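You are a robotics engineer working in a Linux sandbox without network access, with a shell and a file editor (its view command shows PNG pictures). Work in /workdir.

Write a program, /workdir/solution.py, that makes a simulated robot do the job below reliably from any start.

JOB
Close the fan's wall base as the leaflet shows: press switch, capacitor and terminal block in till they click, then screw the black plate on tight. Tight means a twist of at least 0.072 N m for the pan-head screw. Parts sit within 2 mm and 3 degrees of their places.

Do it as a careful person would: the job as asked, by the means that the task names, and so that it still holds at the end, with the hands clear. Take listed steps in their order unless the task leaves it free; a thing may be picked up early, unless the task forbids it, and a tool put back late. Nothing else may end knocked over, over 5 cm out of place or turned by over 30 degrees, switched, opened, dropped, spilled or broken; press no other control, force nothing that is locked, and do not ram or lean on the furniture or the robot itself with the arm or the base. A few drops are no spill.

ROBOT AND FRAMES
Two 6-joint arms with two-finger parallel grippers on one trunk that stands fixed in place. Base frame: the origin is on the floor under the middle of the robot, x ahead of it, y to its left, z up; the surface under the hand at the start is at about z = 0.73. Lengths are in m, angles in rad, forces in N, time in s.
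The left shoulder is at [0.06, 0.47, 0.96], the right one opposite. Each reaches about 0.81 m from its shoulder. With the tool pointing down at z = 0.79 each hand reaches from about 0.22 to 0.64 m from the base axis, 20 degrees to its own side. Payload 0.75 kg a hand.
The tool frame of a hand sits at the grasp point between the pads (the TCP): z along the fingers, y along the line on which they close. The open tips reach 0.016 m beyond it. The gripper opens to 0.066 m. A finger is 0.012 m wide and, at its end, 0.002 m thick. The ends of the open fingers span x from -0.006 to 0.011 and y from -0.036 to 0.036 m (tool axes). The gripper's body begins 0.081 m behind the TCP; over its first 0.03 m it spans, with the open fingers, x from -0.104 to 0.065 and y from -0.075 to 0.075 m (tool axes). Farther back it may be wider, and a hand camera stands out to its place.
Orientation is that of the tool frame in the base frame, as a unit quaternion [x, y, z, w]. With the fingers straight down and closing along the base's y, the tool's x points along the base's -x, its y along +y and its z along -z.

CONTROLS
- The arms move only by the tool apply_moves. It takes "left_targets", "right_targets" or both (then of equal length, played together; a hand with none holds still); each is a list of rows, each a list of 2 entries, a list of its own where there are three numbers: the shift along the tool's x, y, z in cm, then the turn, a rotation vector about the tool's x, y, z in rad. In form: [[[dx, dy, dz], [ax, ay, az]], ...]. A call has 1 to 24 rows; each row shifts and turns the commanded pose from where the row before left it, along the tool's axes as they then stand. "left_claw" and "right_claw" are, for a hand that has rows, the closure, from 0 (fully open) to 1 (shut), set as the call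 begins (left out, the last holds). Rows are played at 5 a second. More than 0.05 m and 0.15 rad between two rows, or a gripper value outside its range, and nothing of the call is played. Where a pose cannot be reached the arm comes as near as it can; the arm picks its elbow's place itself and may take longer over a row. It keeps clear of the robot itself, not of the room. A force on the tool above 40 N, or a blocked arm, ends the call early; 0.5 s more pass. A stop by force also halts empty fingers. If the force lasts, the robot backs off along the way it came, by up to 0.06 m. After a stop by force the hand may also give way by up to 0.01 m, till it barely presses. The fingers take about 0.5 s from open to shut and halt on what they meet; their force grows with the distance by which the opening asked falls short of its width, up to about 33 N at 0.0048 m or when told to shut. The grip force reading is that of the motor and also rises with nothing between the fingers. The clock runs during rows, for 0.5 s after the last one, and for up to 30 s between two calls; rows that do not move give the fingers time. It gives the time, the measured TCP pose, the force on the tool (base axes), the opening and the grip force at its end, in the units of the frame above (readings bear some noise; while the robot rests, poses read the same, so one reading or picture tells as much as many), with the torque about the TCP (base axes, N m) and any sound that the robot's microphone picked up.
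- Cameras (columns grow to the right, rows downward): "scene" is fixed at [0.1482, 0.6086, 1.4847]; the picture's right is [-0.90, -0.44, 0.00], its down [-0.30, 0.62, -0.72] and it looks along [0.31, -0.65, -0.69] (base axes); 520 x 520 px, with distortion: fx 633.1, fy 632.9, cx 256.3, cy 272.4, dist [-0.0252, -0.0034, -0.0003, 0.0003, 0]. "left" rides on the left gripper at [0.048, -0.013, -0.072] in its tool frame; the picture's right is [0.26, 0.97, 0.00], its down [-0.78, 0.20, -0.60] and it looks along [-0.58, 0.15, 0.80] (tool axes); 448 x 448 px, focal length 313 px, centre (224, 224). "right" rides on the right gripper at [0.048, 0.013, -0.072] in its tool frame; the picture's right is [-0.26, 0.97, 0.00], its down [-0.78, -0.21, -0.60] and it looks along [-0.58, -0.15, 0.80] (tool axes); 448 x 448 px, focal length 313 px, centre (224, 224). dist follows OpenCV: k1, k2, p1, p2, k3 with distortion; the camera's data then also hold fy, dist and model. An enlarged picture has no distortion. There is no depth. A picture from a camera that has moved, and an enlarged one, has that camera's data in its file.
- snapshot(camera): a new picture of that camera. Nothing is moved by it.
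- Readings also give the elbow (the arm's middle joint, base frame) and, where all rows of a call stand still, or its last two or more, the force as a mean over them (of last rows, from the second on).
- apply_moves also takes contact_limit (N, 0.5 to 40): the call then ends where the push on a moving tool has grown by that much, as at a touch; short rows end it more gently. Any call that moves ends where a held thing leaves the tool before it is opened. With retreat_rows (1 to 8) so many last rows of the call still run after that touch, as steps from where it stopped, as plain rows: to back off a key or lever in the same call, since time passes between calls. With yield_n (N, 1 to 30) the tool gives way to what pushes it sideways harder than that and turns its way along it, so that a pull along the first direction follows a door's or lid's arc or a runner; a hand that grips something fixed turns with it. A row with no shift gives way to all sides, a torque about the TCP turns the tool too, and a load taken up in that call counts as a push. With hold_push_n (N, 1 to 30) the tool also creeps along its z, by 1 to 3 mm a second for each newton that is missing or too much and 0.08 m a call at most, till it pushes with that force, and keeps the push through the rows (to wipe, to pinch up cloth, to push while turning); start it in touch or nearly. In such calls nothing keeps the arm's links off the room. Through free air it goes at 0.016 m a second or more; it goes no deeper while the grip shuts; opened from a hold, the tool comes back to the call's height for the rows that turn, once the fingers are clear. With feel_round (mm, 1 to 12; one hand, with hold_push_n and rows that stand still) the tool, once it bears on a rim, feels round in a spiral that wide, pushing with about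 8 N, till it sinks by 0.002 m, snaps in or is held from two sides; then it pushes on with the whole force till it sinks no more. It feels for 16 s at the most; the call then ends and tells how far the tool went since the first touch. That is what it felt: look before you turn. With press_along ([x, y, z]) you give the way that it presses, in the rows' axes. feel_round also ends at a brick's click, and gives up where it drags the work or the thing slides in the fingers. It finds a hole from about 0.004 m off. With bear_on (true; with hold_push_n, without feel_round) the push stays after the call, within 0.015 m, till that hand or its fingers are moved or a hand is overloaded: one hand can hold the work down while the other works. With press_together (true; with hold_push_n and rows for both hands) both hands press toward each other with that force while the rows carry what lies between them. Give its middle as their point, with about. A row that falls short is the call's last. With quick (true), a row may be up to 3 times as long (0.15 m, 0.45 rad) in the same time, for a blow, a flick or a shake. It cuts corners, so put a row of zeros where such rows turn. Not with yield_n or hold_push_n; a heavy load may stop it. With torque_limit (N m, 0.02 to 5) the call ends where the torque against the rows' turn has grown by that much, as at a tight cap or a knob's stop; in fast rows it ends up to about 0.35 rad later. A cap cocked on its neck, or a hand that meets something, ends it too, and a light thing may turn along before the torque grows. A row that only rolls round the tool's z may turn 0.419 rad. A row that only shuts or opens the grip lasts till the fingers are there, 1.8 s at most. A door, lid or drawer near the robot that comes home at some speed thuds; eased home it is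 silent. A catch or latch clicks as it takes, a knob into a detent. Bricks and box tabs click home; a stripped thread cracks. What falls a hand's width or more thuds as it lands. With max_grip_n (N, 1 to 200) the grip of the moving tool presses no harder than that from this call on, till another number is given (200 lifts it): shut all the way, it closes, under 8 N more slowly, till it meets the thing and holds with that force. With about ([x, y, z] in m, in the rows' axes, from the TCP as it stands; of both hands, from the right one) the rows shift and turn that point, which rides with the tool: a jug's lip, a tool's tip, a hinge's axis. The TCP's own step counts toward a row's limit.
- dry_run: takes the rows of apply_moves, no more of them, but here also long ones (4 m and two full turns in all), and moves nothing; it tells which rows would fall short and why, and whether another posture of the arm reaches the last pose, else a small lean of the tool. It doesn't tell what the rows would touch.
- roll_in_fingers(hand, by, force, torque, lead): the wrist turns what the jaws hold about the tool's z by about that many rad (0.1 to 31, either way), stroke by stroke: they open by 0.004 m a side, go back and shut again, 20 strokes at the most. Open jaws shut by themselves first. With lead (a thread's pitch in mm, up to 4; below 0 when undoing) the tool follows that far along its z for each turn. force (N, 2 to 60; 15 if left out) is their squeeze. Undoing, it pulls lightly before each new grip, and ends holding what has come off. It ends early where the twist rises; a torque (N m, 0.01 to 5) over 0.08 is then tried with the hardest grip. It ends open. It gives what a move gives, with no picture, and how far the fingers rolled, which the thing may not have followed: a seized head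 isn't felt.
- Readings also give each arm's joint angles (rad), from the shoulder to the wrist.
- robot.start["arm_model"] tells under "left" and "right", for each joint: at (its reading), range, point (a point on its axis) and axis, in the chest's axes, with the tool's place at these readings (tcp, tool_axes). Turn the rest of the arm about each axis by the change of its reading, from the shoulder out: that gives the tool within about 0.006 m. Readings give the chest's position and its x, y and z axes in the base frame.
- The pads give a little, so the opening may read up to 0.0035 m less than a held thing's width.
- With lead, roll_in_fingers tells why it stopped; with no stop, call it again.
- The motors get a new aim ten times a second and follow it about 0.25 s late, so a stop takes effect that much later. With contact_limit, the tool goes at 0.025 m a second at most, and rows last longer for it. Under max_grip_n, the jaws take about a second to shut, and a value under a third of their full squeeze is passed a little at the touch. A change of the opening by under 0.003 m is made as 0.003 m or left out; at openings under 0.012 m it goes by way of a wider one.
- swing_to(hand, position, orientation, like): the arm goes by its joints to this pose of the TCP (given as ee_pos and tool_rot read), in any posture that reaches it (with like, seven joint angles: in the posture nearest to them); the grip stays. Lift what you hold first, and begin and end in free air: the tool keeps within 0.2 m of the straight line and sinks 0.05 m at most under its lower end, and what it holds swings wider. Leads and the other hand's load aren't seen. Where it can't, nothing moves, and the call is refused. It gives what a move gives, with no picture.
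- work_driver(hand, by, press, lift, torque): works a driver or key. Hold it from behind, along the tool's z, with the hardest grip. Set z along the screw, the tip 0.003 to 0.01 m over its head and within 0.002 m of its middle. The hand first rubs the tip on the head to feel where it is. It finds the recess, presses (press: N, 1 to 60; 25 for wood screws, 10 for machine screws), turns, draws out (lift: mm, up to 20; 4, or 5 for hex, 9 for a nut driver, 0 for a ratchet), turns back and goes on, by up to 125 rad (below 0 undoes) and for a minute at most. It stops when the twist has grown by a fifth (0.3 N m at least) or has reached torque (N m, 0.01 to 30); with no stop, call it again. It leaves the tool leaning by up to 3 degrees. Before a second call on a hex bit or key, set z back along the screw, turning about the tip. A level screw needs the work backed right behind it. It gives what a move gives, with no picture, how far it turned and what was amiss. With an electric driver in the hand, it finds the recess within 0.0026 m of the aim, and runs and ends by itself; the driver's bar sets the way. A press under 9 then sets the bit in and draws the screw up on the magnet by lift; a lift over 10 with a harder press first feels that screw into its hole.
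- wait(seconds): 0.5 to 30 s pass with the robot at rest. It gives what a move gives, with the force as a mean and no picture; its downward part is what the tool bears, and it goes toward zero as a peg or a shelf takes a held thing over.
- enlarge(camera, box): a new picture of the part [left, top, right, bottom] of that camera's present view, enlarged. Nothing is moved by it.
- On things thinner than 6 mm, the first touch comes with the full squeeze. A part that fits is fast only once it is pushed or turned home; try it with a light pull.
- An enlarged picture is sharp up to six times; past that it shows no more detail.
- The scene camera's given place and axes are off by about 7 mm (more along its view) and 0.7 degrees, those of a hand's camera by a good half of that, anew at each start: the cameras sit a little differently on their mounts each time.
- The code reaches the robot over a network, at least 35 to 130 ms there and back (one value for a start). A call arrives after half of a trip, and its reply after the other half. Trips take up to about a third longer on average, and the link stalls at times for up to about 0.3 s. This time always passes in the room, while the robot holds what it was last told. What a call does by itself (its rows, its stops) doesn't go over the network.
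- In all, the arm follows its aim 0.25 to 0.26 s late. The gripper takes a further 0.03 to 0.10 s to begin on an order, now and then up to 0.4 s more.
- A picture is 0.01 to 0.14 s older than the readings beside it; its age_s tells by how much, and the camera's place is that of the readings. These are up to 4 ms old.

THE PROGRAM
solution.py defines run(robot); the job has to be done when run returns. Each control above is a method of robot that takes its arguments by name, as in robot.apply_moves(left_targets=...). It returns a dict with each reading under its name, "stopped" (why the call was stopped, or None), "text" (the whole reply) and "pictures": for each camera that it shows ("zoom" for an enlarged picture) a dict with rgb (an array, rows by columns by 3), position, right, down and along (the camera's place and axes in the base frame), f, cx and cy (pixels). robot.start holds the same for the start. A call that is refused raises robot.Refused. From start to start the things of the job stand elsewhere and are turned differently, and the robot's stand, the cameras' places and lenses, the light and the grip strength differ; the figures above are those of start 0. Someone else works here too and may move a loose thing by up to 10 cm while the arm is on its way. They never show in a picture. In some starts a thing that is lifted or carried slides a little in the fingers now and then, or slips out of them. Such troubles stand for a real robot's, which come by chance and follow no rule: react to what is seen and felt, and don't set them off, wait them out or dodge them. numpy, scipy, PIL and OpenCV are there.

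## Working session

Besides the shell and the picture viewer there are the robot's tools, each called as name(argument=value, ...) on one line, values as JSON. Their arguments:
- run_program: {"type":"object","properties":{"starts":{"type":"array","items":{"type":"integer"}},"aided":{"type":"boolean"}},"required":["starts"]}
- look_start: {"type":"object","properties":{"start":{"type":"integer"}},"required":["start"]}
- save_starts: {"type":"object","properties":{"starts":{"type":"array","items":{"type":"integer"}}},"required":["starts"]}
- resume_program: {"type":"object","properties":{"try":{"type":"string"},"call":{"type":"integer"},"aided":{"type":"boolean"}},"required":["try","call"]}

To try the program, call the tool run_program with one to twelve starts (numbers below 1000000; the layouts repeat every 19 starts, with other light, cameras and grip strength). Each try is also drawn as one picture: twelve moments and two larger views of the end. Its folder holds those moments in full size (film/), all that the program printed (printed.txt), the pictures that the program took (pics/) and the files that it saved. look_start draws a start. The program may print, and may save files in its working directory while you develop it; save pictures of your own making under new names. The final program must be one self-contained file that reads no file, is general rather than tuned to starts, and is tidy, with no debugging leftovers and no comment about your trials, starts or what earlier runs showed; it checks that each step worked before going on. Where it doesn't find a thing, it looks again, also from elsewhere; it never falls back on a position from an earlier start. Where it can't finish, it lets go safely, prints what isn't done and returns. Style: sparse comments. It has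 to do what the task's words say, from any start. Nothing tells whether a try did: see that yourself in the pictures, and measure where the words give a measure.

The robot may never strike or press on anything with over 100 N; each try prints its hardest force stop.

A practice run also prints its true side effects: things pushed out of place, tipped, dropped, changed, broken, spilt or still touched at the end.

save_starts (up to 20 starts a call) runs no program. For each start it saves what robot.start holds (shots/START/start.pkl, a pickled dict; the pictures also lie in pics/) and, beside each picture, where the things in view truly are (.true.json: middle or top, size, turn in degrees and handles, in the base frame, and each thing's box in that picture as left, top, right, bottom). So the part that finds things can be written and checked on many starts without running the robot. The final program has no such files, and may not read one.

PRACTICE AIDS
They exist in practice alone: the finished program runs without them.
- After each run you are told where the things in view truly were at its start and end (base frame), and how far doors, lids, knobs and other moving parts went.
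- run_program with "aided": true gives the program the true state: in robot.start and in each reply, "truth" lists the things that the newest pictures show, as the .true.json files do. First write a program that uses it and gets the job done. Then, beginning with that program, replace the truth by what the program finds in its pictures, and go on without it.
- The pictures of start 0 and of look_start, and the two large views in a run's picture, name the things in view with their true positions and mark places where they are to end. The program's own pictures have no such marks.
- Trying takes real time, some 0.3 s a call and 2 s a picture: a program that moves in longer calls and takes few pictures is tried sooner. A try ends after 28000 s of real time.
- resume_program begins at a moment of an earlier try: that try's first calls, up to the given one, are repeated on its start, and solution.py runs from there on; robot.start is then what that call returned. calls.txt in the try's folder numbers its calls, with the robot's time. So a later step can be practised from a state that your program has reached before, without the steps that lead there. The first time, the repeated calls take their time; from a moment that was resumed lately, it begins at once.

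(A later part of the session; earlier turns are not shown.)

```bash
cd /workdir && cat lib/d_things.py lib/d_types.py lib/e_world.py
```

```text
# The things of the job. The housing's frame lies on the table under the middle of its rim, y toward the wide end.

RIM, BOSS_TOP, SEAT_FLOOR = 62, 57, 30
BOSSES = ((-43, 92), (43, 92), (-22, -98), (22, -98))


def pear(inset, z, n=1):
    """Edges along the housing's outline, inset by some mm."""
    wide, narrow = np.array([0, 60.5, z]), np.array([0, -84.5, z])
    slant = np.arcsin(24 / 145)
    right, left, R, r = heading(-slant), heading(np.pi + slant), 68 - inset, 44 - inset
    return np.vstack([arc(wide, R, 30 * n, -slant, np.pi + slant), line(wide + R * left, narrow + r * left, 18 * n),
                      arc(narrow, r, 18 * n, np.pi + slant, 2 * np.pi - slant),
                      line(narrow + r * right, wide + R * right, 18 * n)])


SHELL = np.vstack([pear(0, RIM)[:, :3], pear(2, 19)[:, :3]])


def open_housing_edges(filled):
    edges = [pear(0, RIM, 2)]
    for x, y in BOSSES:
        edges += [arc(np.array([x, y, BOSS_TOP]), 6.5, 16), reverse(arc(np.array([x, y, BOSS_TOP]), 4, 14))]
    for y, offset in ((60.5, 11.5), (6, 12.5), (-48, 14.5))[filled:]:
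        edges += [reverse(oblong(0, y + side * offset, SEAT_FLOOR, 3, 3, 3)) for side in (-1, 1)]
    return np.vstack(edges)


def find_shell(view, expected, spread, unsure):
    """A rough pose of the housing from its outline."""
    turns = np.arange(-2.5, 2.6, 0.25 if spread[5, 5] > 0.01 else 0.5) * min(np.sqrt(spread[5, 5]), 0.15)
    lifts = np.arange(-2, 3) * min(np.sqrt(spread[2, 2]), 0.012)
    guess = expected
    for window in (min(3 * unsure + 0.01, 0.2), 0.012):
        poses = [flat_frame(*guess[:2, 3], yaw_of(expected) + a, TABLE + z) for a in turns for z in lifts]
        guess, _ = match_level(view, [SHELL], "grey", poses, RIM * MM, window)
    return fit(lambda v, T: [("grey", *silhouette(v, T, [SHELL]))], [view], expected, spread, np.array([7, 5, 3]) * MM, guess)[0]


BOARD_TOP, STRIP_TOP, STAND_TOP = 9, 19, 29
PLANK = box((-95, 95), (-445, 415), (0, BOARD_TOP))
STRIP = box((-18, 8), (182.5, 327.5), (BOARD_TOP, STRIP_TOP))
STAND = box((42, 68), (177, 203), (BOARD_TOP, STAND_TOP))
STAND_HOLE = np.array([55, 190, STAND_TOP])


def board_edges(view, T):
    """The board's upper edges that face away from the camera, and the holes in its fixtures."""
    rim = oblong(0, -15, BOARD_TOP, 95, 430, 70)
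    rim = rim[(np.cross(Z, rim[:, 3:]) * (carry(inv(T), view.pose[:3, 3]) - rim[:, :3])).sum(1) > 0]
    holes = [arc(np.array([-5, 195 + 40 * i, STRIP_TOP]), 2.6, 10) for i in range(4)] + [arc(STAND_HOLE, 3.9, 12)]
    return [("light", rim[abs(rim[:, 1]) > 0.15]), ("dark", np.vstack(holes))]


DRIVER = [box((-66, -58), (186, 290), (14, 24)), box((-79, -45), (286, 395), (BOARD_TOP, 40))]
FIXTURES = [PLANK, STRIP, STAND, *DRIVER, box((-86, -38), (330, 370), (15,)), box((-11, 11), (128, 142), (39,)),
            *(drum(13, (39,), side * x, y) for side in (-1, 1) for x, y in ((72, 60), (46, -103)))]
INSIDE = [pear(0, 24)[:, :3], box((-14, 14), (-150, -128), (55,)), *(drum(6.5, (BOSS_TOP,), *boss) for boss in BOSSES),
          box((-21, 21), (39, 82), (38,)), box((-12, 12), (-72, 28), (38,))]


PLATE_TOP = 60
HANGER = box((-15, 15), (-15, 35), (PLATE_TOP, 75))
LID = [np.vstack([pear(3.5, z)[:, :3] for z in (BOSS_TOP, PLATE_TOP)]), HANGER]
LID_EDGES = [("dark", pear(3.5, PLATE_TOP, 2)), ("light", oblong(0, 80, 60.3, 15, 28, 12))]
CLOSED_EDGES = [("light", pear(0, RIM, 2)), ("dark", pear(3.1, RIM - 1.2, 2)), LID_EDGES[1]]
BITE = 1.5 * MM


def turn(v):
    return frame(R=rot(v))


def grips_round(axis, width, spots):
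    """Tool poses that close along an axis with the fingertips at the spots, from all sides; each with its width."""
    across = np.roll(axis, 1)
    return [(frame(spot, rot(axis * a) @ np.c_[np.cross(way * axis, across), way * axis, across]) @ frame(BITE * Z - TIP), width)
            for spot in spots for way in (1, -1) for a in np.arange(0, 360, 5) * DEG]


class Kind:
    """A sort of small thing. Its frame lies in its middle, z up as it is fitted, y along the housing."""

    def __init__(self, name, solids, tones, pitch, blob):
        self.name, self.solids, self.tones, self.pitch, self.blob = name, solids, tones, pitch, blob
        self.corners = np.vstack(solids)
        self.size = norm(self.corners).max()

    def set_grips(self, grips):
        self.grips, self.widths = (np.array(column) for column in zip(*grips))
        self.fitting = abs(self.grips[:, 2, 1]) < 0.5

    def edges(self, view, T, spacing=1.5):
        return list(zip(self.tones, silhouette(view, T, self.solids, spacing * self.pitch * view.scale(T[:3, 3]))))

    def refine(self, views, T, spread=spread_of(2 * MM, 0.15), widest=None):
        return fit(self.edges, views, T, spread, np.geomspace(widest or 3 * self.pitch, 0.8 * self.pitch, 7))

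    def search(self, views, centre, window):
        """The best pose near a place, and how well it meets the views' edges."""
        poses = [moved(T, centre) for T in self.attitudes]
        ranked = match(views, self.rough, poses, 1.15 * self.reach, window, self.pitch)
        fits = [self.refine(views, self.right_way_up(views, T)[0]) for _, T in ranked[:5]]
        T, _, share = max(fits, key=lambda result: result[2])
        return T, share, ranked[0][0]


class Part(Kind):
    plain, give = 0.25, 0.0

    def __init__(self, name, half, tone, solids, marks, seat, turns=2, clasps=(0, 1, 2)):
        super().__init__(name, solids, [tone] * len(solids), MM, (tone, 7 * MM, 0.1))
        self.half, self.marks = np.array(half) * MM, marks
        self.body, self.reach = box(*[(-h, h) for h in half]), norm(self.half)
        self.seat = frame(np.array([0, seat, SEAT_FLOOR + half[2]]) * MM)
        self.spins = [turn(Z * 2 * np.pi * i / turns) for i in range(turns)]
        sides = [turn(X * np.pi / 2), turn(Y * np.pi / 2)][:4 // turns]
        leans = [np.eye(4)] + [turn(heading(a) * tilt) for tilt in (0.3, 0.6) for a in np.arange(0, 6.2, 0.3 / tilt)]
        self.attitudes = [turn(Z * yaw) @ lean @ rest for rest in [np.eye(4), *sides] for lean in leans
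                          for yaw in np.arange(0, 180, 9) * DEG]
        self.rests = [(T, T) for T in sides + [np.eye(4)] * (turns == 2)]
        self.set_grips([grip for i in clasps for grip in grips_round(np.eye(3)[i], 2 * self.half[i], self.spots(i))])

    def spots(self, axis):
        room = np.clip(self.half - 6 * MM, 0, 6 * MM) * (np.arange(3) != axis)
        return np.unique(np.vstack([np.diag(room), -np.diag(room), 0 * room]), axis=0)

    def at_rest(self, T):
        k = abs(T[2, :3]).argmax()
        return np.eye(3)[k] * np.sign(T[2, k])

    def body_in(self, view, T):
        """Above 1 where the inside of its outline has its colour."""
        inside = view.mask([carry(T, 0.8 * self.body)]) > view.hidden
        r, g, b = np.median(view.rgb[inside], axis=0) + 5 if inside.sum() > 20 else (1, 1, 0.6)
        return {"dark": b / r / 0.66 * min(1, 150 / g), "yellow": g / b / 1.7, "blue": b / r / 1.2}[self.tones[0]]

    def rough(self, view, T):
        return [(self.tones[0], *silhouette(view, T, [self.body], 3 * MM * view.scale(T[:3, 3])))]

    def right_way_up(self, views, T):
        """Of a pose and its upturned twin, the one whose marks show more detail; and by how much."""
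        scores = []
        for pose in (T, T @ turn(X * np.pi)):
            score = 0.0
            for view in views:
                eye = carry(inv(pose), view.pose[:3, 3])
                for normal, points in self.marks:
                    facing, places = unit(eye - points.mean(0)) @ normal, carry(pose, points)
                    if facing > 0.3:
                        score += facing * np.mean((view.detail(places) - 0.08) * view.shows(view.project(places)))
            scores.append(score)
        return (T if scores[0] > scores[1] else T @ turn(X * np.pi)), abs(scores[0] - scores[1])


class Screw(Kind):
    plain, give = 0.3, 2 * MM

    def __init__(self):
        head = np.vstack([drum(4.5, (3.8, 6.4)), drum(3.4, (8,))])
        super().__init__("screw", [head, np.vstack([drum(2.35, (3.8, -7.2)), drum(1.75, (-8.2,))])], ["any"] * 2, 0.45 * MM,
                         ("light", 2.2 * MM, 0.04))
        self.reach = self.size
        self.spins = [turn(Z * a) for a in np.arange(0, 360, 15) * DEG]
        self.attitudes = [turn(Z * yaw) @ turn(X * tilt) for tilt in np.array([10, 30, 48, 63, 78, 93, 108, 124, 145, 175]) * DEG
                          for yaw in np.arange(0, 2 * np.pi, 9 * DEG / np.sin(tilt))]
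        self.rests = [(turn(X * tilt * DEG), turn(X * 78 * DEG)) for tilt in (78, 100, 120)]
        self.set_grips(grips_round(X, 9 * MM, [Z * 5 * MM]) + grips_round(Z, 16 * MM, [0 * Z]))

    def at_rest(self, T):
        return -Z if T[2, 2] < -0.9 else unit(T[2, :3] * (1, 1, 0)) * np.sin(78 * DEG) + Z * np.cos(78 * DEG)

    def body_in(self, view, T):
        """Above 1 where the inside of its outline glitters."""
        points = carry(T, np.outer(np.arange(-6, 7), Z * MM))
        return np.percentile(view.detail(points) * view.shows(view.project(points)), 30) / 0.17

    def rough(self, view, T):
        return self.edges(view, T, 3)

    def right_way_up(self, views, T):
        """The pose, spun so that its x lies level."""
        return T @ turn(Z * np.arctan2(-T[2, 0], T[2, 1])), np.inf


def on_both_faces(x, ys, zs):
    return [(side * X, box((side * x,), ys, zs)) for side in (-1, 1)]


SWITCH = Part("switch", (16.8, 16.8, 9.8), "dark",
              [box((-16.8, 16.8), (-16.8, 16.8), (-9.8, 9.8)), drum(12, (9.8, 13)), drum(3, (-9.8, -27.5), n=12)],
              [(Z, drum(12.5, (11,), n=16)), *((heading(a), drum(3, (-19, -23, -27), n=4)) for a in np.arange(4) * np.pi / 2)],
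              60.5, turns=4, clasps=(0, 1))
SWITCH.tones[2], SWITCH.blob = "any", ("grey", 7 * MM, 0.1)
CAPACITOR = Part("capacitor", (6.9, 17.9, 11.9), "yellow", [box((-6.9, 6.9), (-17.9, 17.9), (-11.9, 11.9))],
                 on_both_faces(7, range(-13, 14, 2), (5.5, 7.5)), 6)
TERMINAL = Part("terminal block", (8, 20, 11), "blue",
                [box((-8, 8), (-20, 20), (-11, 6)), *(box((-8, 8), (y - 1, y + 1), (6, 11)) for y in (-19, -6.3, 6.3, 19))],
                [(Z, box((-3, 0, 3), range(-16, 17, 2), (8,))), *on_both_faces(8, range(-16, 17, 2), (6, 7.5))], -48)
SCREW = Screw()
PARTS = SWITCH, CAPACITOR, TERMINAL


class Thing:
    def __init__(self, kind, pose):
        self.kind, self.pose = kind, pose

    @property
    def place(self):
        return self.pose[:3, 3]

    def solids(self):
        return [carry(self.pose, corners) for corners in self.kind.solids]
# What stands in the way

def hull_points(corners, spacing):
    """Points on the faces of a box."""
    low, high = corners.min(0), corners.max(0)
    grid = np.array(list(itertools.product(*(np.linspace(a, b, 2 + int((b - a) / spacing)) for a, b in zip(low, high)))))
    return grid[(np.isclose(grid, low) | np.isclose(grid, high)).any(1)]


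def finger_points(gap):
    """Points on the fingers' ends, and on the rest of them."""
    ends, rest = [], []
    for side in (-1, 1):
        sections = finger_sections(gap, side)
        rings = np.concatenate([sections, (sections[:, [0, 1, 3, 2]] + sections[:, [1, 3, 2, 0]]) / 2], 1)
        ends += list(np.linspace(rings[0], rings[1], 12))
        rest += list(rings[1:]) + list((rings[1:-1] + rings[2:]) / 2)
    return np.vstack(ends), np.vstack(rest)


GRIPPER = (box((-27, 20), (-75, 75), (-81, -112)), box((-104, -58), (-32, 32), (-90, -135)),
           box((40, 64), (-24, 24), (-70, -92)))
BODY = np.vstack([hull_points(corners, 0.016) for corners in GRIPPER])
BULK = np.vstack([*GRIPPER, box((4,), (-25, 25), (10, -35))])


class World:
    """A map of heights over the table."""

    ORIGIN, CELLS = np.array([0.0, -0.8]), (1600, 1000)

    def __init__(self):
        self.heights = np.full(self.CELLS, TABLE, np.float32)
        self.add(box((0, 185), (-600, 600), (855,)))
        self.finish()

    def copy(self):
        twin = World.__new__(World)
        twin.heights = self.heights.copy()
        return twin

    def cells(self, points):
        return (points[..., :2] - self.ORIGIN) / MM

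    def add(self, corners, wall=0):
        """Raise the map to the top of a convex solid, or of a wall of some mm along its outline."""
        uv = self.cells(corners)
        low = np.clip(uv.min(0) - wall - 2, 0, None).astype(int)
        patch = self.heights[low[1]:max(int(uv[:, 1].max()) + wall + 3, 0), low[0]:max(int(uv[:, 0].max()) + wall + 3, 0)]
        if patch.size:
            mask, hull = np.zeros(patch.shape, np.uint8), cv2.convexHull(np.round((uv - low) * 8).astype(np.int32))
            if wall:
                cv2.polylines(mask, [hull], True, 1, wall - 1, shift=3)
            else:
                cv2.fillConvexPoly(mask, hull, 1, shift=3)
            patch[mask > 0] = np.maximum(patch[mask > 0], corners[:, 2].max())

    def finish(self):
        self.near, self.wide = (cv2.dilate(self.heights, np.ones((n, n), np.uint8)) for n in (3, 13))
        return self

    def level(self, points, heights=None):
        uv = np.clip(self.cells(points) + 0.5, 0, np.array(self.CELLS[::-1]) - 1).astype(int)
        return (self.heights if heights is None else heights)[uv[..., 1], uv[..., 0]]

    def above(self, points, wide=False):
        return points[..., 2] - self.level(points, self.wide if wide else self.near)

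    def rooms(self, tools, gap):
        """The height over the map of the fingers' ends, and of the rest of the gripper, at these poses."""
        ends, rest = finger_points(gap)
        return self.above(carry(tools, ends)).min(1), self.above(carry(tools, np.vstack([rest, BODY])), True).min(1)

    def room(self, tools, gap):
        ends, rest = self.rooms(tools, gap)
        return np.minimum(ends, rest - 4 * MM)

    def hides(self, point, sights):
        """Which sights to a point the map blocks."""
        return (self.above(point - sights[:, None] * np.arange(24, 120, 3)[:, None] * MM, True) < 0).any(1)
```

```bash
cd /workdir && cat lib/f_rig.py lib/g_bench.py
```

```text
# The robot: moving, looking, and calibrating both arms on the housing

ARM_SPREAD = np.r_[0.025, 0.02, 0.03, 0.05, 0.035, 0.07, 0, 0.001, 0.001, 0.004, 0.004, 0.01,
                   np.full(3, 0.3 * MM), np.full(3, 0.003), 1.5 * MM]
JITTER = np.repeat([[0.4 * MM, 0.0015, 0.1 * MM, 0.002], [0.4 * MM, 0.0015, 0.1 * MM, 0.0003]], 3, 1)
HOUSING, BOARD = 0, 1


def parking(arm):
    return frame((0.34, -0.4 * arm.sign, 0.99), leaning(0.25 * arm.sign, 0))


class Shot:
    """The pictures that a hand's camera takes from one place."""

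    def __init__(self, robot, arm):
        self.robot, self.arm, self.q, self.gap = robot, arm, arm.q.copy(), arm.gap
        self.tool = arm.pose()
        self.views = []

    def add(self, picture):
        view = View(picture, self.tool @ self.arm.lens(), self.arm.white)
        view.hide_fingers(self.tool, self.gap, 0.7 * MM)
        self.views.append(view)
        return view

    def whole(self):
        return self.add(self.robot.snapshot(camera=self.arm.side)["pictures"][self.arm.side])

    def zoom(self, point, radius):
        v = carry(inv(self.tool @ self.arm.lens()), point)
        f = self.arm.f / max(v[2], 0.02)
        half = int(np.clip(radius * f, 38, 224))
        left, top = (int(c) for c in np.clip(224 + f * v[:2] - half, 0, 448 - 2 * half))
        reply = self.robot.enlarge(camera=self.arm.side, box=[left, top, left + 2 * half, top + 2 * half])
        return self.add(reply["pictures"]["zoom"])

    def place(self, tool):
        self.tool = tool
        for view in self.views:
            view.pose = tool @ self.arm.lens()


class Rig:
    def __init__(self, robot):
        self.robot = robot
        self.left, self.right = self.arms = Arm("left", robot.start), Arm("right", robot.start)
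        self.places = np.array([(0.5, -0.1, 0.0)] * 2)
        self.doubt = np.diag(np.r_[ARM_SPREAD, ARM_SPREAD, np.zeros(6)] ** 2)
        self.unsettle(0.1, 0.2, MM)
        self.world = World()
        self.heard = ""

    @property
    def housing(self):
        return flat_frame(*self.places[HOUSING])

    @property
    def board(self):
        return flat_frame(*self.places[BOARD])

    def other(self, arm):
        return self.right if arm is self.left else self.left

    def take(self, reply):
        for arm in self.arms:
            arm.read(reply)
        self.heard += reply["text"]
        return reply

    def swing(self, arm, command):
        T = arm.chain(command)[2]
        self.take(self.robot.swing_to(hand=arm.side, position=T[:3, 3].tolist(), like=np.insert(command, 2, 0).tolist(),
                                      orientation=Rotation.from_matrix(T[:3, :3]).as_quat().tolist()))
        arm.command = command

    def play(self, paths, gap=None, rest=0, **options):
        """Run the arms' commands through lists of joint vectors, all of one length."""
        rows = {arm: [] for arm in paths}
        for commands in zip(*paths.values()):
            steps = [twist(inv(arm.chain(arm.command)[2]) @ arm.chain(c)[2]) for arm, c in zip(paths, commands)]
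            n = 1 + int(max(max(norm(s[:3]) / 0.04, norm(s[3:]) / 0.12) for s in steps))
            for arm, command in zip(paths, commands):
                poses = [arm.chain(c)[2] for c in np.linspace(arm.command, command, n + 1)]
                rows[arm] += [(twist(inv(a) @ b).reshape(2, 3) * [[100], [1]]).tolist() for a, b in zip(poses, poses[1:])]
                arm.command = command
        for arm in paths:
            rows[arm] += [[[0, 0, 0], [0, 0, 0]]] * rest
            if gap is not None:
                options[arm.side + "_claw"] = float(np.clip(1 - gap / WIDEST, 0, 1))
        for i in range(0, len(rows[arm]), 24):
            reply = self.take(self.robot.apply_moves(**{a.side + "_targets": r[i:i + 24] for a, r in rows.items()}, **options))
            if reply["stopped"]:
                for arm in paths:
                    self.swing(arm, arm.aim(arm.q, np.zeros(6)))
                raise Trouble(f"a move was stopped: {reply['stopped']}")
        return reply

    @staticmethod
    def commands(arm, course):
        """Commands that lead an arm along a course of readings, and the way each joint goes last."""
        commands, way, mark = [], np.zeros(6), arm.q.copy()
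        for q in course:
            going = abs(q - mark) > 0.0008
            way, mark = np.where(going, np.sign(q - mark), way), np.where(going, q, mark)
            commands.append(np.where(way != 0, arm.aim(q, way), arm.command))
        return commands, way

    def follow(self, arm, course, free=True, **options):
        commands, way = self.commands(arm, course)
        reply = self.play({arm: commands}, **options)
        arm.lead = np.where(way != 0, way * arm.band(arm.q), arm.lead)
        if free:
            arm.learn(course[-1], way)
        return reply

    def glide(self, arm, T, pace=20 * MM, **options):
        """Move the tool straight to a pose, at a pace per row."""
        here = arm.pose()
        step = twist(inv(here) @ T)
        n = 1 + int(max(norm(step[:3]) / pace, norm(step[3:]) / 0.1))
        return self.follow(arm, [arm.joints(blend(here, T, (i + 1) / n)) for i in range(n)], **options)

    def shift(self, arm, by, rows=1, **options):
        """Shift the command without turning it, which the arm follows most finely."""
        T, lag, q = moved(arm.chain(arm.command)[2], arm.errors[18] * Z), arm.command - arm.q, arm.q
        reply = self.play({arm: [arm.solve(moved(T, by * (i + 1) / rows)) for i in range(rows)]}, **options)
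        band, gone = arm.band(q), arm.q - q
        arm.lead = np.where(abs(gone) > 0.0015, np.sign(gone) * band, np.clip(arm.lead + arm.command - arm.q - lag, -band, band))
        return reply

    def creep(self, arm, step, point=TIP, **options):
        by = arm.shift_for(step, point)
        return self.shift(arm, by, 1 + int(norm(by) / (3 * MM)), rest=1, **options)

    def settle(self, arm, goal, point=TIP, within=0.6 * MM, tries=4):
        """Bring a point of the tool to a place close by."""
        for _ in range(tries):
            miss = goal - carry(arm.pose(), point)
            if norm(miss * (1, 1, 0.5)) < within:
                break
            self.creep(arm, 0.9 * miss, point)

    def lower(self, arm, goal, point=TIP, within=0.8 * MM):
        """Bring a point of the tool straight down to a goal."""
        for height in (22, 16, 10, 5, 2):
            if carry(arm.pose(), point)[2] > goal[2] + (height + 2) * MM:
                self.settle(arm, goal + Z * height * MM, point, within * (1.2 + height / 10), 2)
        self.settle(arm, goal, point, within)

    def lean_on(self, arm, force, point=TIP, start=None, rows=3):
        """Bear on what the tool touches with about this force, and with no other."""
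        q = arm.q if start is None else start
        give = arm.jacobian(q, point)[:3].T @ force / STIFFNESS
        goal = arm.aim(q, np.sign(give) * (abs(give) > 0.002)) + give
        return self.play({arm: np.linspace(arm.command, goal, rows + 1)[1:]}, rest=1)

    def jaws(self, arm, gap, **options):
        return self.play({arm: [arm.command]}, gap=gap, rest=2, **options)

    def find_lens(self, arm, shots):
        """Place a hand's camera on its gripper by the outline of the fingers."""
        views = [View(picture, arm.mount) for picture, _ in shots]
        edges = {view: [("dark", finger_edges(gap))] for view, (_, gap) in zip(views, shots)}
        guess = match_fingers(views[0], edges[views[0]][0][1])
        T, _, share = fit(lambda view, _: edges[view], views, np.eye(4), spread_of(3 * MM, 0.007),
                          np.array([2, 1.5, 1, 0.6, 0.4, 0.3]) * MM, guess)
        log("lens", arm.side, twist(T) * 1000, share)  # dbg
        if share > 0.55:
            arm.mount = inv(T) @ arm.mount
        return share > 0.55

    def state(self):
        return np.r_[self.left.errors, self.right.errors, self.places.ravel()]

    def sighted(self, shot, which, x):
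        """A thing's pose in a shot's camera under a state; its slope by the state, and the scatter about it."""
        first = 19 * self.arms.index(shot.arm)
        own = np.r_[first:first + 19, np.arange(3) + 38 + 3 * which]
        middle = frame(Z * 0.05 * (which == HOUSING))

        def seen(v):
            camera = shot.arm.pose(shot.q, v[:19]) @ from_twist(v[22:28]) @ shot.arm.lens(v[:19])
            return inv(camera) @ flat_frame(*v[19:22]) @ middle @ from_twist(v[28:]) @ inv(middle)

        v = np.r_[x[own], np.zeros(12)]
        T, J = seen(v), np.zeros((6, len(x)))
        slope = np.array([twist(inv(T) @ seen(v + d)) for d in np.eye(len(v)) * 1e-4]).T / 1e-4
        J[:, own] = slope[:, :22]
        return T, J, slope[:, 22:] * JITTER[which] ** 2 @ slope[:, 22:].T

    def register(self, shot, edges, which=HOUSING):
        """Fit the housing or the board in a shot, and correct its place and the arm's model. Tells if it was seen."""
        shot.place(shot.arm.pose(shot.q))
        _, J, scatter = self.sighted(shot, which, self.state())
        expected, spread = flat_frame(*self.places[which]), J @ self.doubt @ J.T + scatter
        unsure = np.sqrt(np.trace(spread[:2, :2]) + 0.01 * spread[5, 5])
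        guess = find_shell(shot.views[0], expected, spread, unsure) if which == HOUSING and unsure > 4 * MM else None
        reaches = [r * MM for r in (7, 5, 4, 3, 2.5, 2, 1.5, 1, 0.7, 0.5) if r * MM < 3 * unsure + MM]
        T, information, share = fit(edges, shot.views, expected, spread, reaches, guess)
        surprise = twist(inv(expected) @ T)
        odd = np.sqrt(surprise @ np.linalg.solve(spread, surprise))
        log("register", shot.arm.side, which, "unsure %.1f share %.2f odd %.1f" % (unsure / MM, share, odd))  # dbg
        if share < 0.5 or odd > 7:
            return False
        noise = np.linalg.inv(information + np.eye(6))
        self.sightings.append((shot, which, inv(shot.views[0].pose) @ T, noise))
        self.adjust()
        shot.place(flat_frame(*self.places[which]) @ inv(T) @ shot.tool)
        if len(self.sightings) > 14:
            self.unsettle(0, 0)
        return True

    def adjust(self):
        """Solve for the arms' errors and the places from the sightings since the things last moved."""
        x0, doubt = self.prior
        x = self.state()
        for _ in range(3):
            slopes, misses, noises = [], [], []
            for shot, which, seen, noise in self.sightings:
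                T, J, scatter = self.sighted(shot, which, x)
                slopes.append(J)
                misses.append(twist(inv(T) @ seen))
                noises.append(noise + scatter)
            J = np.vstack(slopes)
            gain = doubt @ J.T @ np.linalg.inv(J @ doubt @ J.T + block_diag(*noises))
            step = x0 + gain @ (np.concatenate(misses) + J @ (x - x0)) - x
            x = x + step
            if abs(step).max() < 0.003:
                break
        self.left.errors, self.right.errors, self.places = x[:19], x[19:38], x[38:].reshape(2, 3)
        self.doubt = doubt - gain @ J @ doubt

    def unsettle(self, shift, turn, play=0.0):
        """Allow for the board having slid with the housing, and for the housing's play in its cradle."""
        self.doubt = (self.doubt + self.doubt.T) / 2
        self.doubt[38:, 38:] += np.kron(np.ones((2, 2)), np.diag([shift, shift, turn]) ** 2)
        self.doubt[38:41, 38:41] += np.diag([play, play, play / 0.1]) ** 2
        self.prior, self.sightings = (self.state(), self.doubt), []

    def clearance(self, arm, q):
        """The room between an arm at these readings and all else."""
        other = self.other(arm)
        T = arm.pose(q)
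        own, others = (np.vstack([a.limbs(j), carry(a.pose(j), BULK)]) for a, j in ((arm, q), (other, other.q)))
        room = [self.world.room(T[None], arm.gap)[0], self.world.above(own[:LIMB_POINTS], True).min() - 0.04,
                norm(own[:, None] - others).min() - 0.07]
        if arm.held is not None:
            room.append(self.world.above(carry(T, arm.held), True).min())
        return min(room)

    def route(self, arm, goal):
        """A course of readings to a goal, raised at the shoulder where it has to be."""
        n = 5 + int(abs(goal - arm.q).max() / 0.1)
        share = np.arange(1, n + 1) / n
        ends = self.clearance(arm, arm.q), self.clearance(arm, goal)
        needed = np.minimum(0.025, np.minimum(ends[0] + 0.04 * share, ends[1] + 0.04 * (1 - share)) - 2 * MM)
        direct = arm.q + share[:, None] * (goal - arm.q)
        for rise in (0, 0.08, 0.16, 0.3, 0.5):
            lift = rise * np.eye(6)[1]
            if all(self.clearance(arm, q - lift) >= need for q, need in zip(direct, needed)):
                return list(direct) if rise == 0 else [arm.q - lift, *(direct - lift), goal - lift / 2, goal]
        raise Trouble(f"the {arm.side} arm finds no free way")

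    def travel(self, arm, T, **options):
        self.follow(arm, self.route(arm, arm.joints(T)), **options)

    def park(self, arm):
        self.travel(arm, parking(arm))

    def vantage(self, arm, target, distance, side=(0, 0, 1), roll=None, avoid=(), pixel=(215, 190)):
        """A tool pose from which the camera sees a target from about the given side, and not along earlier sights."""
        sights = np.array([-Z] + [heading(a) * np.sin(b) - Z * np.cos(b)
                                  for b in np.arange(10, 71, 10) * DEG for a in np.arange(0, 360, 20) * DEG])
        rolls = np.arange(0, 360, 15) * DEG
        sights, rolls = np.repeat(sights, len(rolls), 0), np.tile(rolls, len(sights))
        right = unit(np.cross(sights, np.c_[np.cos(rolls), np.sin(rolls), 0 * rolls]))
        T = np.tile(np.eye(4), (len(sights), 1, 1))
        T[:, :3, :3] = np.stack([right, np.cross(sights, right), sights], -1)
        T[:, :3, 3] = target - distance * sights
        T = T @ from_twist(np.array([0, 0, 0, pixel[1] - 224, 224 - pixel[0], 0]) / 313) @ inv(arm.lens())
        slack, q = arm.slack(T), arm.solve(T)
        cost = angle(-sights, np.array(side, float)) + 0.05 * np.nan_to_num(abs(q - arm.q).sum(1)) - np.minimum(slack, 0.25)
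        cost += 2 * self.world.hides(target, sights)
        if roll is not None:
            cost += 0.5 * abs(wrap(rolls - roll))
        for sight in avoid:
            cost += 2 * np.maximum(0, 0.6 - angle(sights, sight))
        for k in np.argsort(cost + 100 * (slack < 0.08))[:400]:
            if slack[k] >= 0.08 and self.clearance(arm, q[k] - arm.errors[:6]) > 0.02:
                return T[k]
        raise Trouble(f"the {arm.side} camera cannot be brought to look")

    def look(self, arm, target, distance, **wishes):
        self.travel(arm, self.vantage(arm, target, distance, **wishes), gap=None if arm.held is not None else WIDEST, rest=2)
        return Shot(self.robot, arm)
# What lies where

class Bench:
    """Knows the things on the table, and looks for them."""

    def __init__(self, robot):
        self.robot, self.rig = robot, Rig(robot)
        self.home = None
        self.loose, self.fitted = [], []
        self.closed = False

    def chart(self, without=None):
        """Redraw the map of heights from what is known."""
        rig, world = self.rig, World()
        home = rig.board if self.home is None else self.home
        places = [carry(inv(home), thing.place) / MM for thing in self.loose]
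        foot = max([120] + [min(x + 25, 150) for x, y, _ in places if y < 250])
        for z in range(20, 290, 20):
            world.add(carry(home, box((foot + 0.33 * (z - 20), 400), (-300, 240), (z,))))
        for ys in ((255, 520), (-560, -270)):
            world.add(carry(home, box((max(foot, 140), 400), ys, (60,))))
        for corners in FIXTURES:
            world.add(carry(rig.board, corners))
        for corners in INSIDE + (LID if self.closed else []):
            world.add(carry(rig.housing, corners))
        world.add(carry(rig.housing, pear(1.5, RIM)[:, :3]), wall=4)
        solids = [carry(rig.housing, corners) for thing in self.fitted for corners in thing.solids()]
        for corners in solids + [corners for thing in self.loose if thing is not without for corners in thing.solids()]:
            world.add(corners)
        rig.world = world.finish()

    def housing_edges(self, view, T):
        if self.closed:
            return CLOSED_EDGES
        return [("light", open_housing_edges(len(self.fitted)))]

    def view_housing(self, arm, distance, **wishes):
        middle = carry(self.rig.housing, Z * 0.05)
        shot = self.rig.look(arm, middle, distance, **wishes)
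        shot.whole()
        shot.zoom(middle, 0.12)
        seen = self.rig.register(shot, self.housing_edges)
        if seen and arm.white.min() == 1:
            view = shot.views[-1]
            uv = view.project(carry(self.rig.housing, box((-32, -26, 26, 32), range(-30, 70, 5), (21,))))
            colour = np.median(sample(view.rgb, uv[view.shows(uv)]), axis=0)
            arm.white = colour / colour.mean()
            log("white", arm.white, colour)  # dbg
        self.chart()
        return seen

    def missing(self, kind):
        return (4 if kind is SCREW else 1) - sum(thing.kind is kind for thing in self.loose + self.fitted)

    def notice(self, shot, kind):
        """Add the things of a kind that a shot newly shows."""
        rig, view = self.rig, shot.views[0]
        tone, size, floor = kind.blob
        known = [carry(rig.housing, SHELL), *(carry(rig.board, corners) for corners in DRIVER),
                 *(corners for thing in self.loose for corners in thing.solids())]
        scale = view.f / (view.pose[2, 3] - TABLE)
        for uv in blobs(view, tone, size * scale, floor, view.mask(known, 2 * MM * scale))[:3 + 2 * self.missing(kind)]:
            place = view.on_level(uv, TABLE + BOARD_TOP * MM + 0.5 * kind.reach)
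            ground = rig.world.level(place)
            on_table = place[0] > 0.21 and place[1] < self.home[1, 3] + 0.57
            if not (self.missing(kind) and (on_table or ground > TABLE + MM) and ground < TABLE + 0.035):
                continue
            place = view.on_level(uv, min(ground, TABLE + STRIP_TOP * MM) + 0.5 * kind.reach)
            zoom = shot.zoom(place, 1.8 * kind.size)
            pose, share, score = kind.search([zoom], place, (0.6 * kind.reach, 0.6 * kind.reach, 0))
            log("notice", kind.name, place * 1000, "share %.2f score %.2f body %.2f" % (share, score, kind.body_in(zoom, pose)))  # dbg
            if share > 0.5 and score > kind.plain and kind.body_in(zoom, pose) > 1:
                self.loose.append(Thing(kind, pose))
                self.chart()

    def survey(self, kinds, near=None):
        """Look over the table from place after place, till all things of these kinds are found."""
        rig = self.rig
        spots = [carry(rig.board, (0, y, 0.015)) for y in (0.19, 0.33)]
        spots += [np.array([x, self.home[1, 3] + y, 0.745]) for x in (self.home[0, 3] + 0.09, 0.28) for y in (0.2, 0.34)]
        spots += [carry(rig.board, (x, y, 0.015)) for y in (0.26, 0.1, 0.4, -0.06) for x in (0.11, -0.11)]
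        if near is not None:
            spots = [near] + sorted(spots, key=lambda spot: norm(spot - near))
        for side, spot in itertools.product((Z, (-0.4, 0.4, 1)), spots):
            if not any(self.missing(kind) for kind in kinds):
                return
            shot = rig.look(rig.left, spot, 0.25, side=side)
            shot.whole()
            rig.register(shot, board_edges, BOARD)
            self.chart()
            for kind in (*PARTS, SCREW):
                if self.missing(kind):
                    self.notice(shot, kind)
            keep(rig, shot, "survey")  # dbg

    def locate(self, thing):
        """Measure a thing's pose from several sides. Tells whether it is still there."""
        rig, kind, views, sights = self.rig, thing.kind, [], []
        self.chart(thing)
        for side in (Z, (-0.7, 0.4, 1), (-0.4, -0.7, 1), (0.6, 0.3, 0.8), (-1, 0, 0.7)):
            shot = rig.look(rig.left, thing.place, 0.16, side=side, avoid=sights)
            views.append(shot.zoom(thing.place, 1.3 * kind.size + 0.01))
            keep(rig, shot, "close", kind=kind.name, pose=thing.pose)  # dbg
            sights.append(unit(thing.place - views[-1].pose[:3, 3]))
            if len(views) >= 3:
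                pose, share, score = kind.search(views, thing.place, (0.01, 0.01, 0.012))
                sure = kind.right_way_up(views, pose)[1]
                log("locate", kind.name, pose[:3, 3] * 1000, pose[:3, 2], "share %.2f score %.2f sure %.2f" % (share, score, sure))  # dbg
                if share < 0.4:
                    break
                if share > 0.55 and sure > 0.1 or len(views) == 5:
                    thing.pose = self.grounded(kind, pose)
                    return True
        self.loose.remove(thing)
        self.chart()
        return False

    def grounded(self, kind, pose):
        """A measured pose, made to rest on what lies under it."""
        tilt = np.cross(kind.at_rest(pose), pose[2, :3])
        if norm(tilt) < 5 * DEG:
            pose = pose @ turn(tilt)
        corners = carry(pose, kind.corners)
        gaps = corners[:, 2] - self.rig.world.level(corners)
        gaps = gaps[abs(gaps) < 4 * MM]
        log("grounded", norm(tilt) / DEG, gaps.min() / MM if len(gaps) else None)  # dbg
        return moved(pose, -Z * gaps.min()) if len(gaps) else pose

    def find(self, kind):
        """A loose thing of a kind, freshly measured."""
        near = None
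        for _ in range(4):
            if not any(thing.kind is kind for thing in self.loose):
                self.survey([kind], near)
            thing = next((thing for thing in self.loose if thing.kind is kind), None)
            if thing is None:
                break
            if self.locate(thing):
                return thing
            near = thing.place
        raise Trouble(f"the {kind.name} is nowhere to be seen")
```

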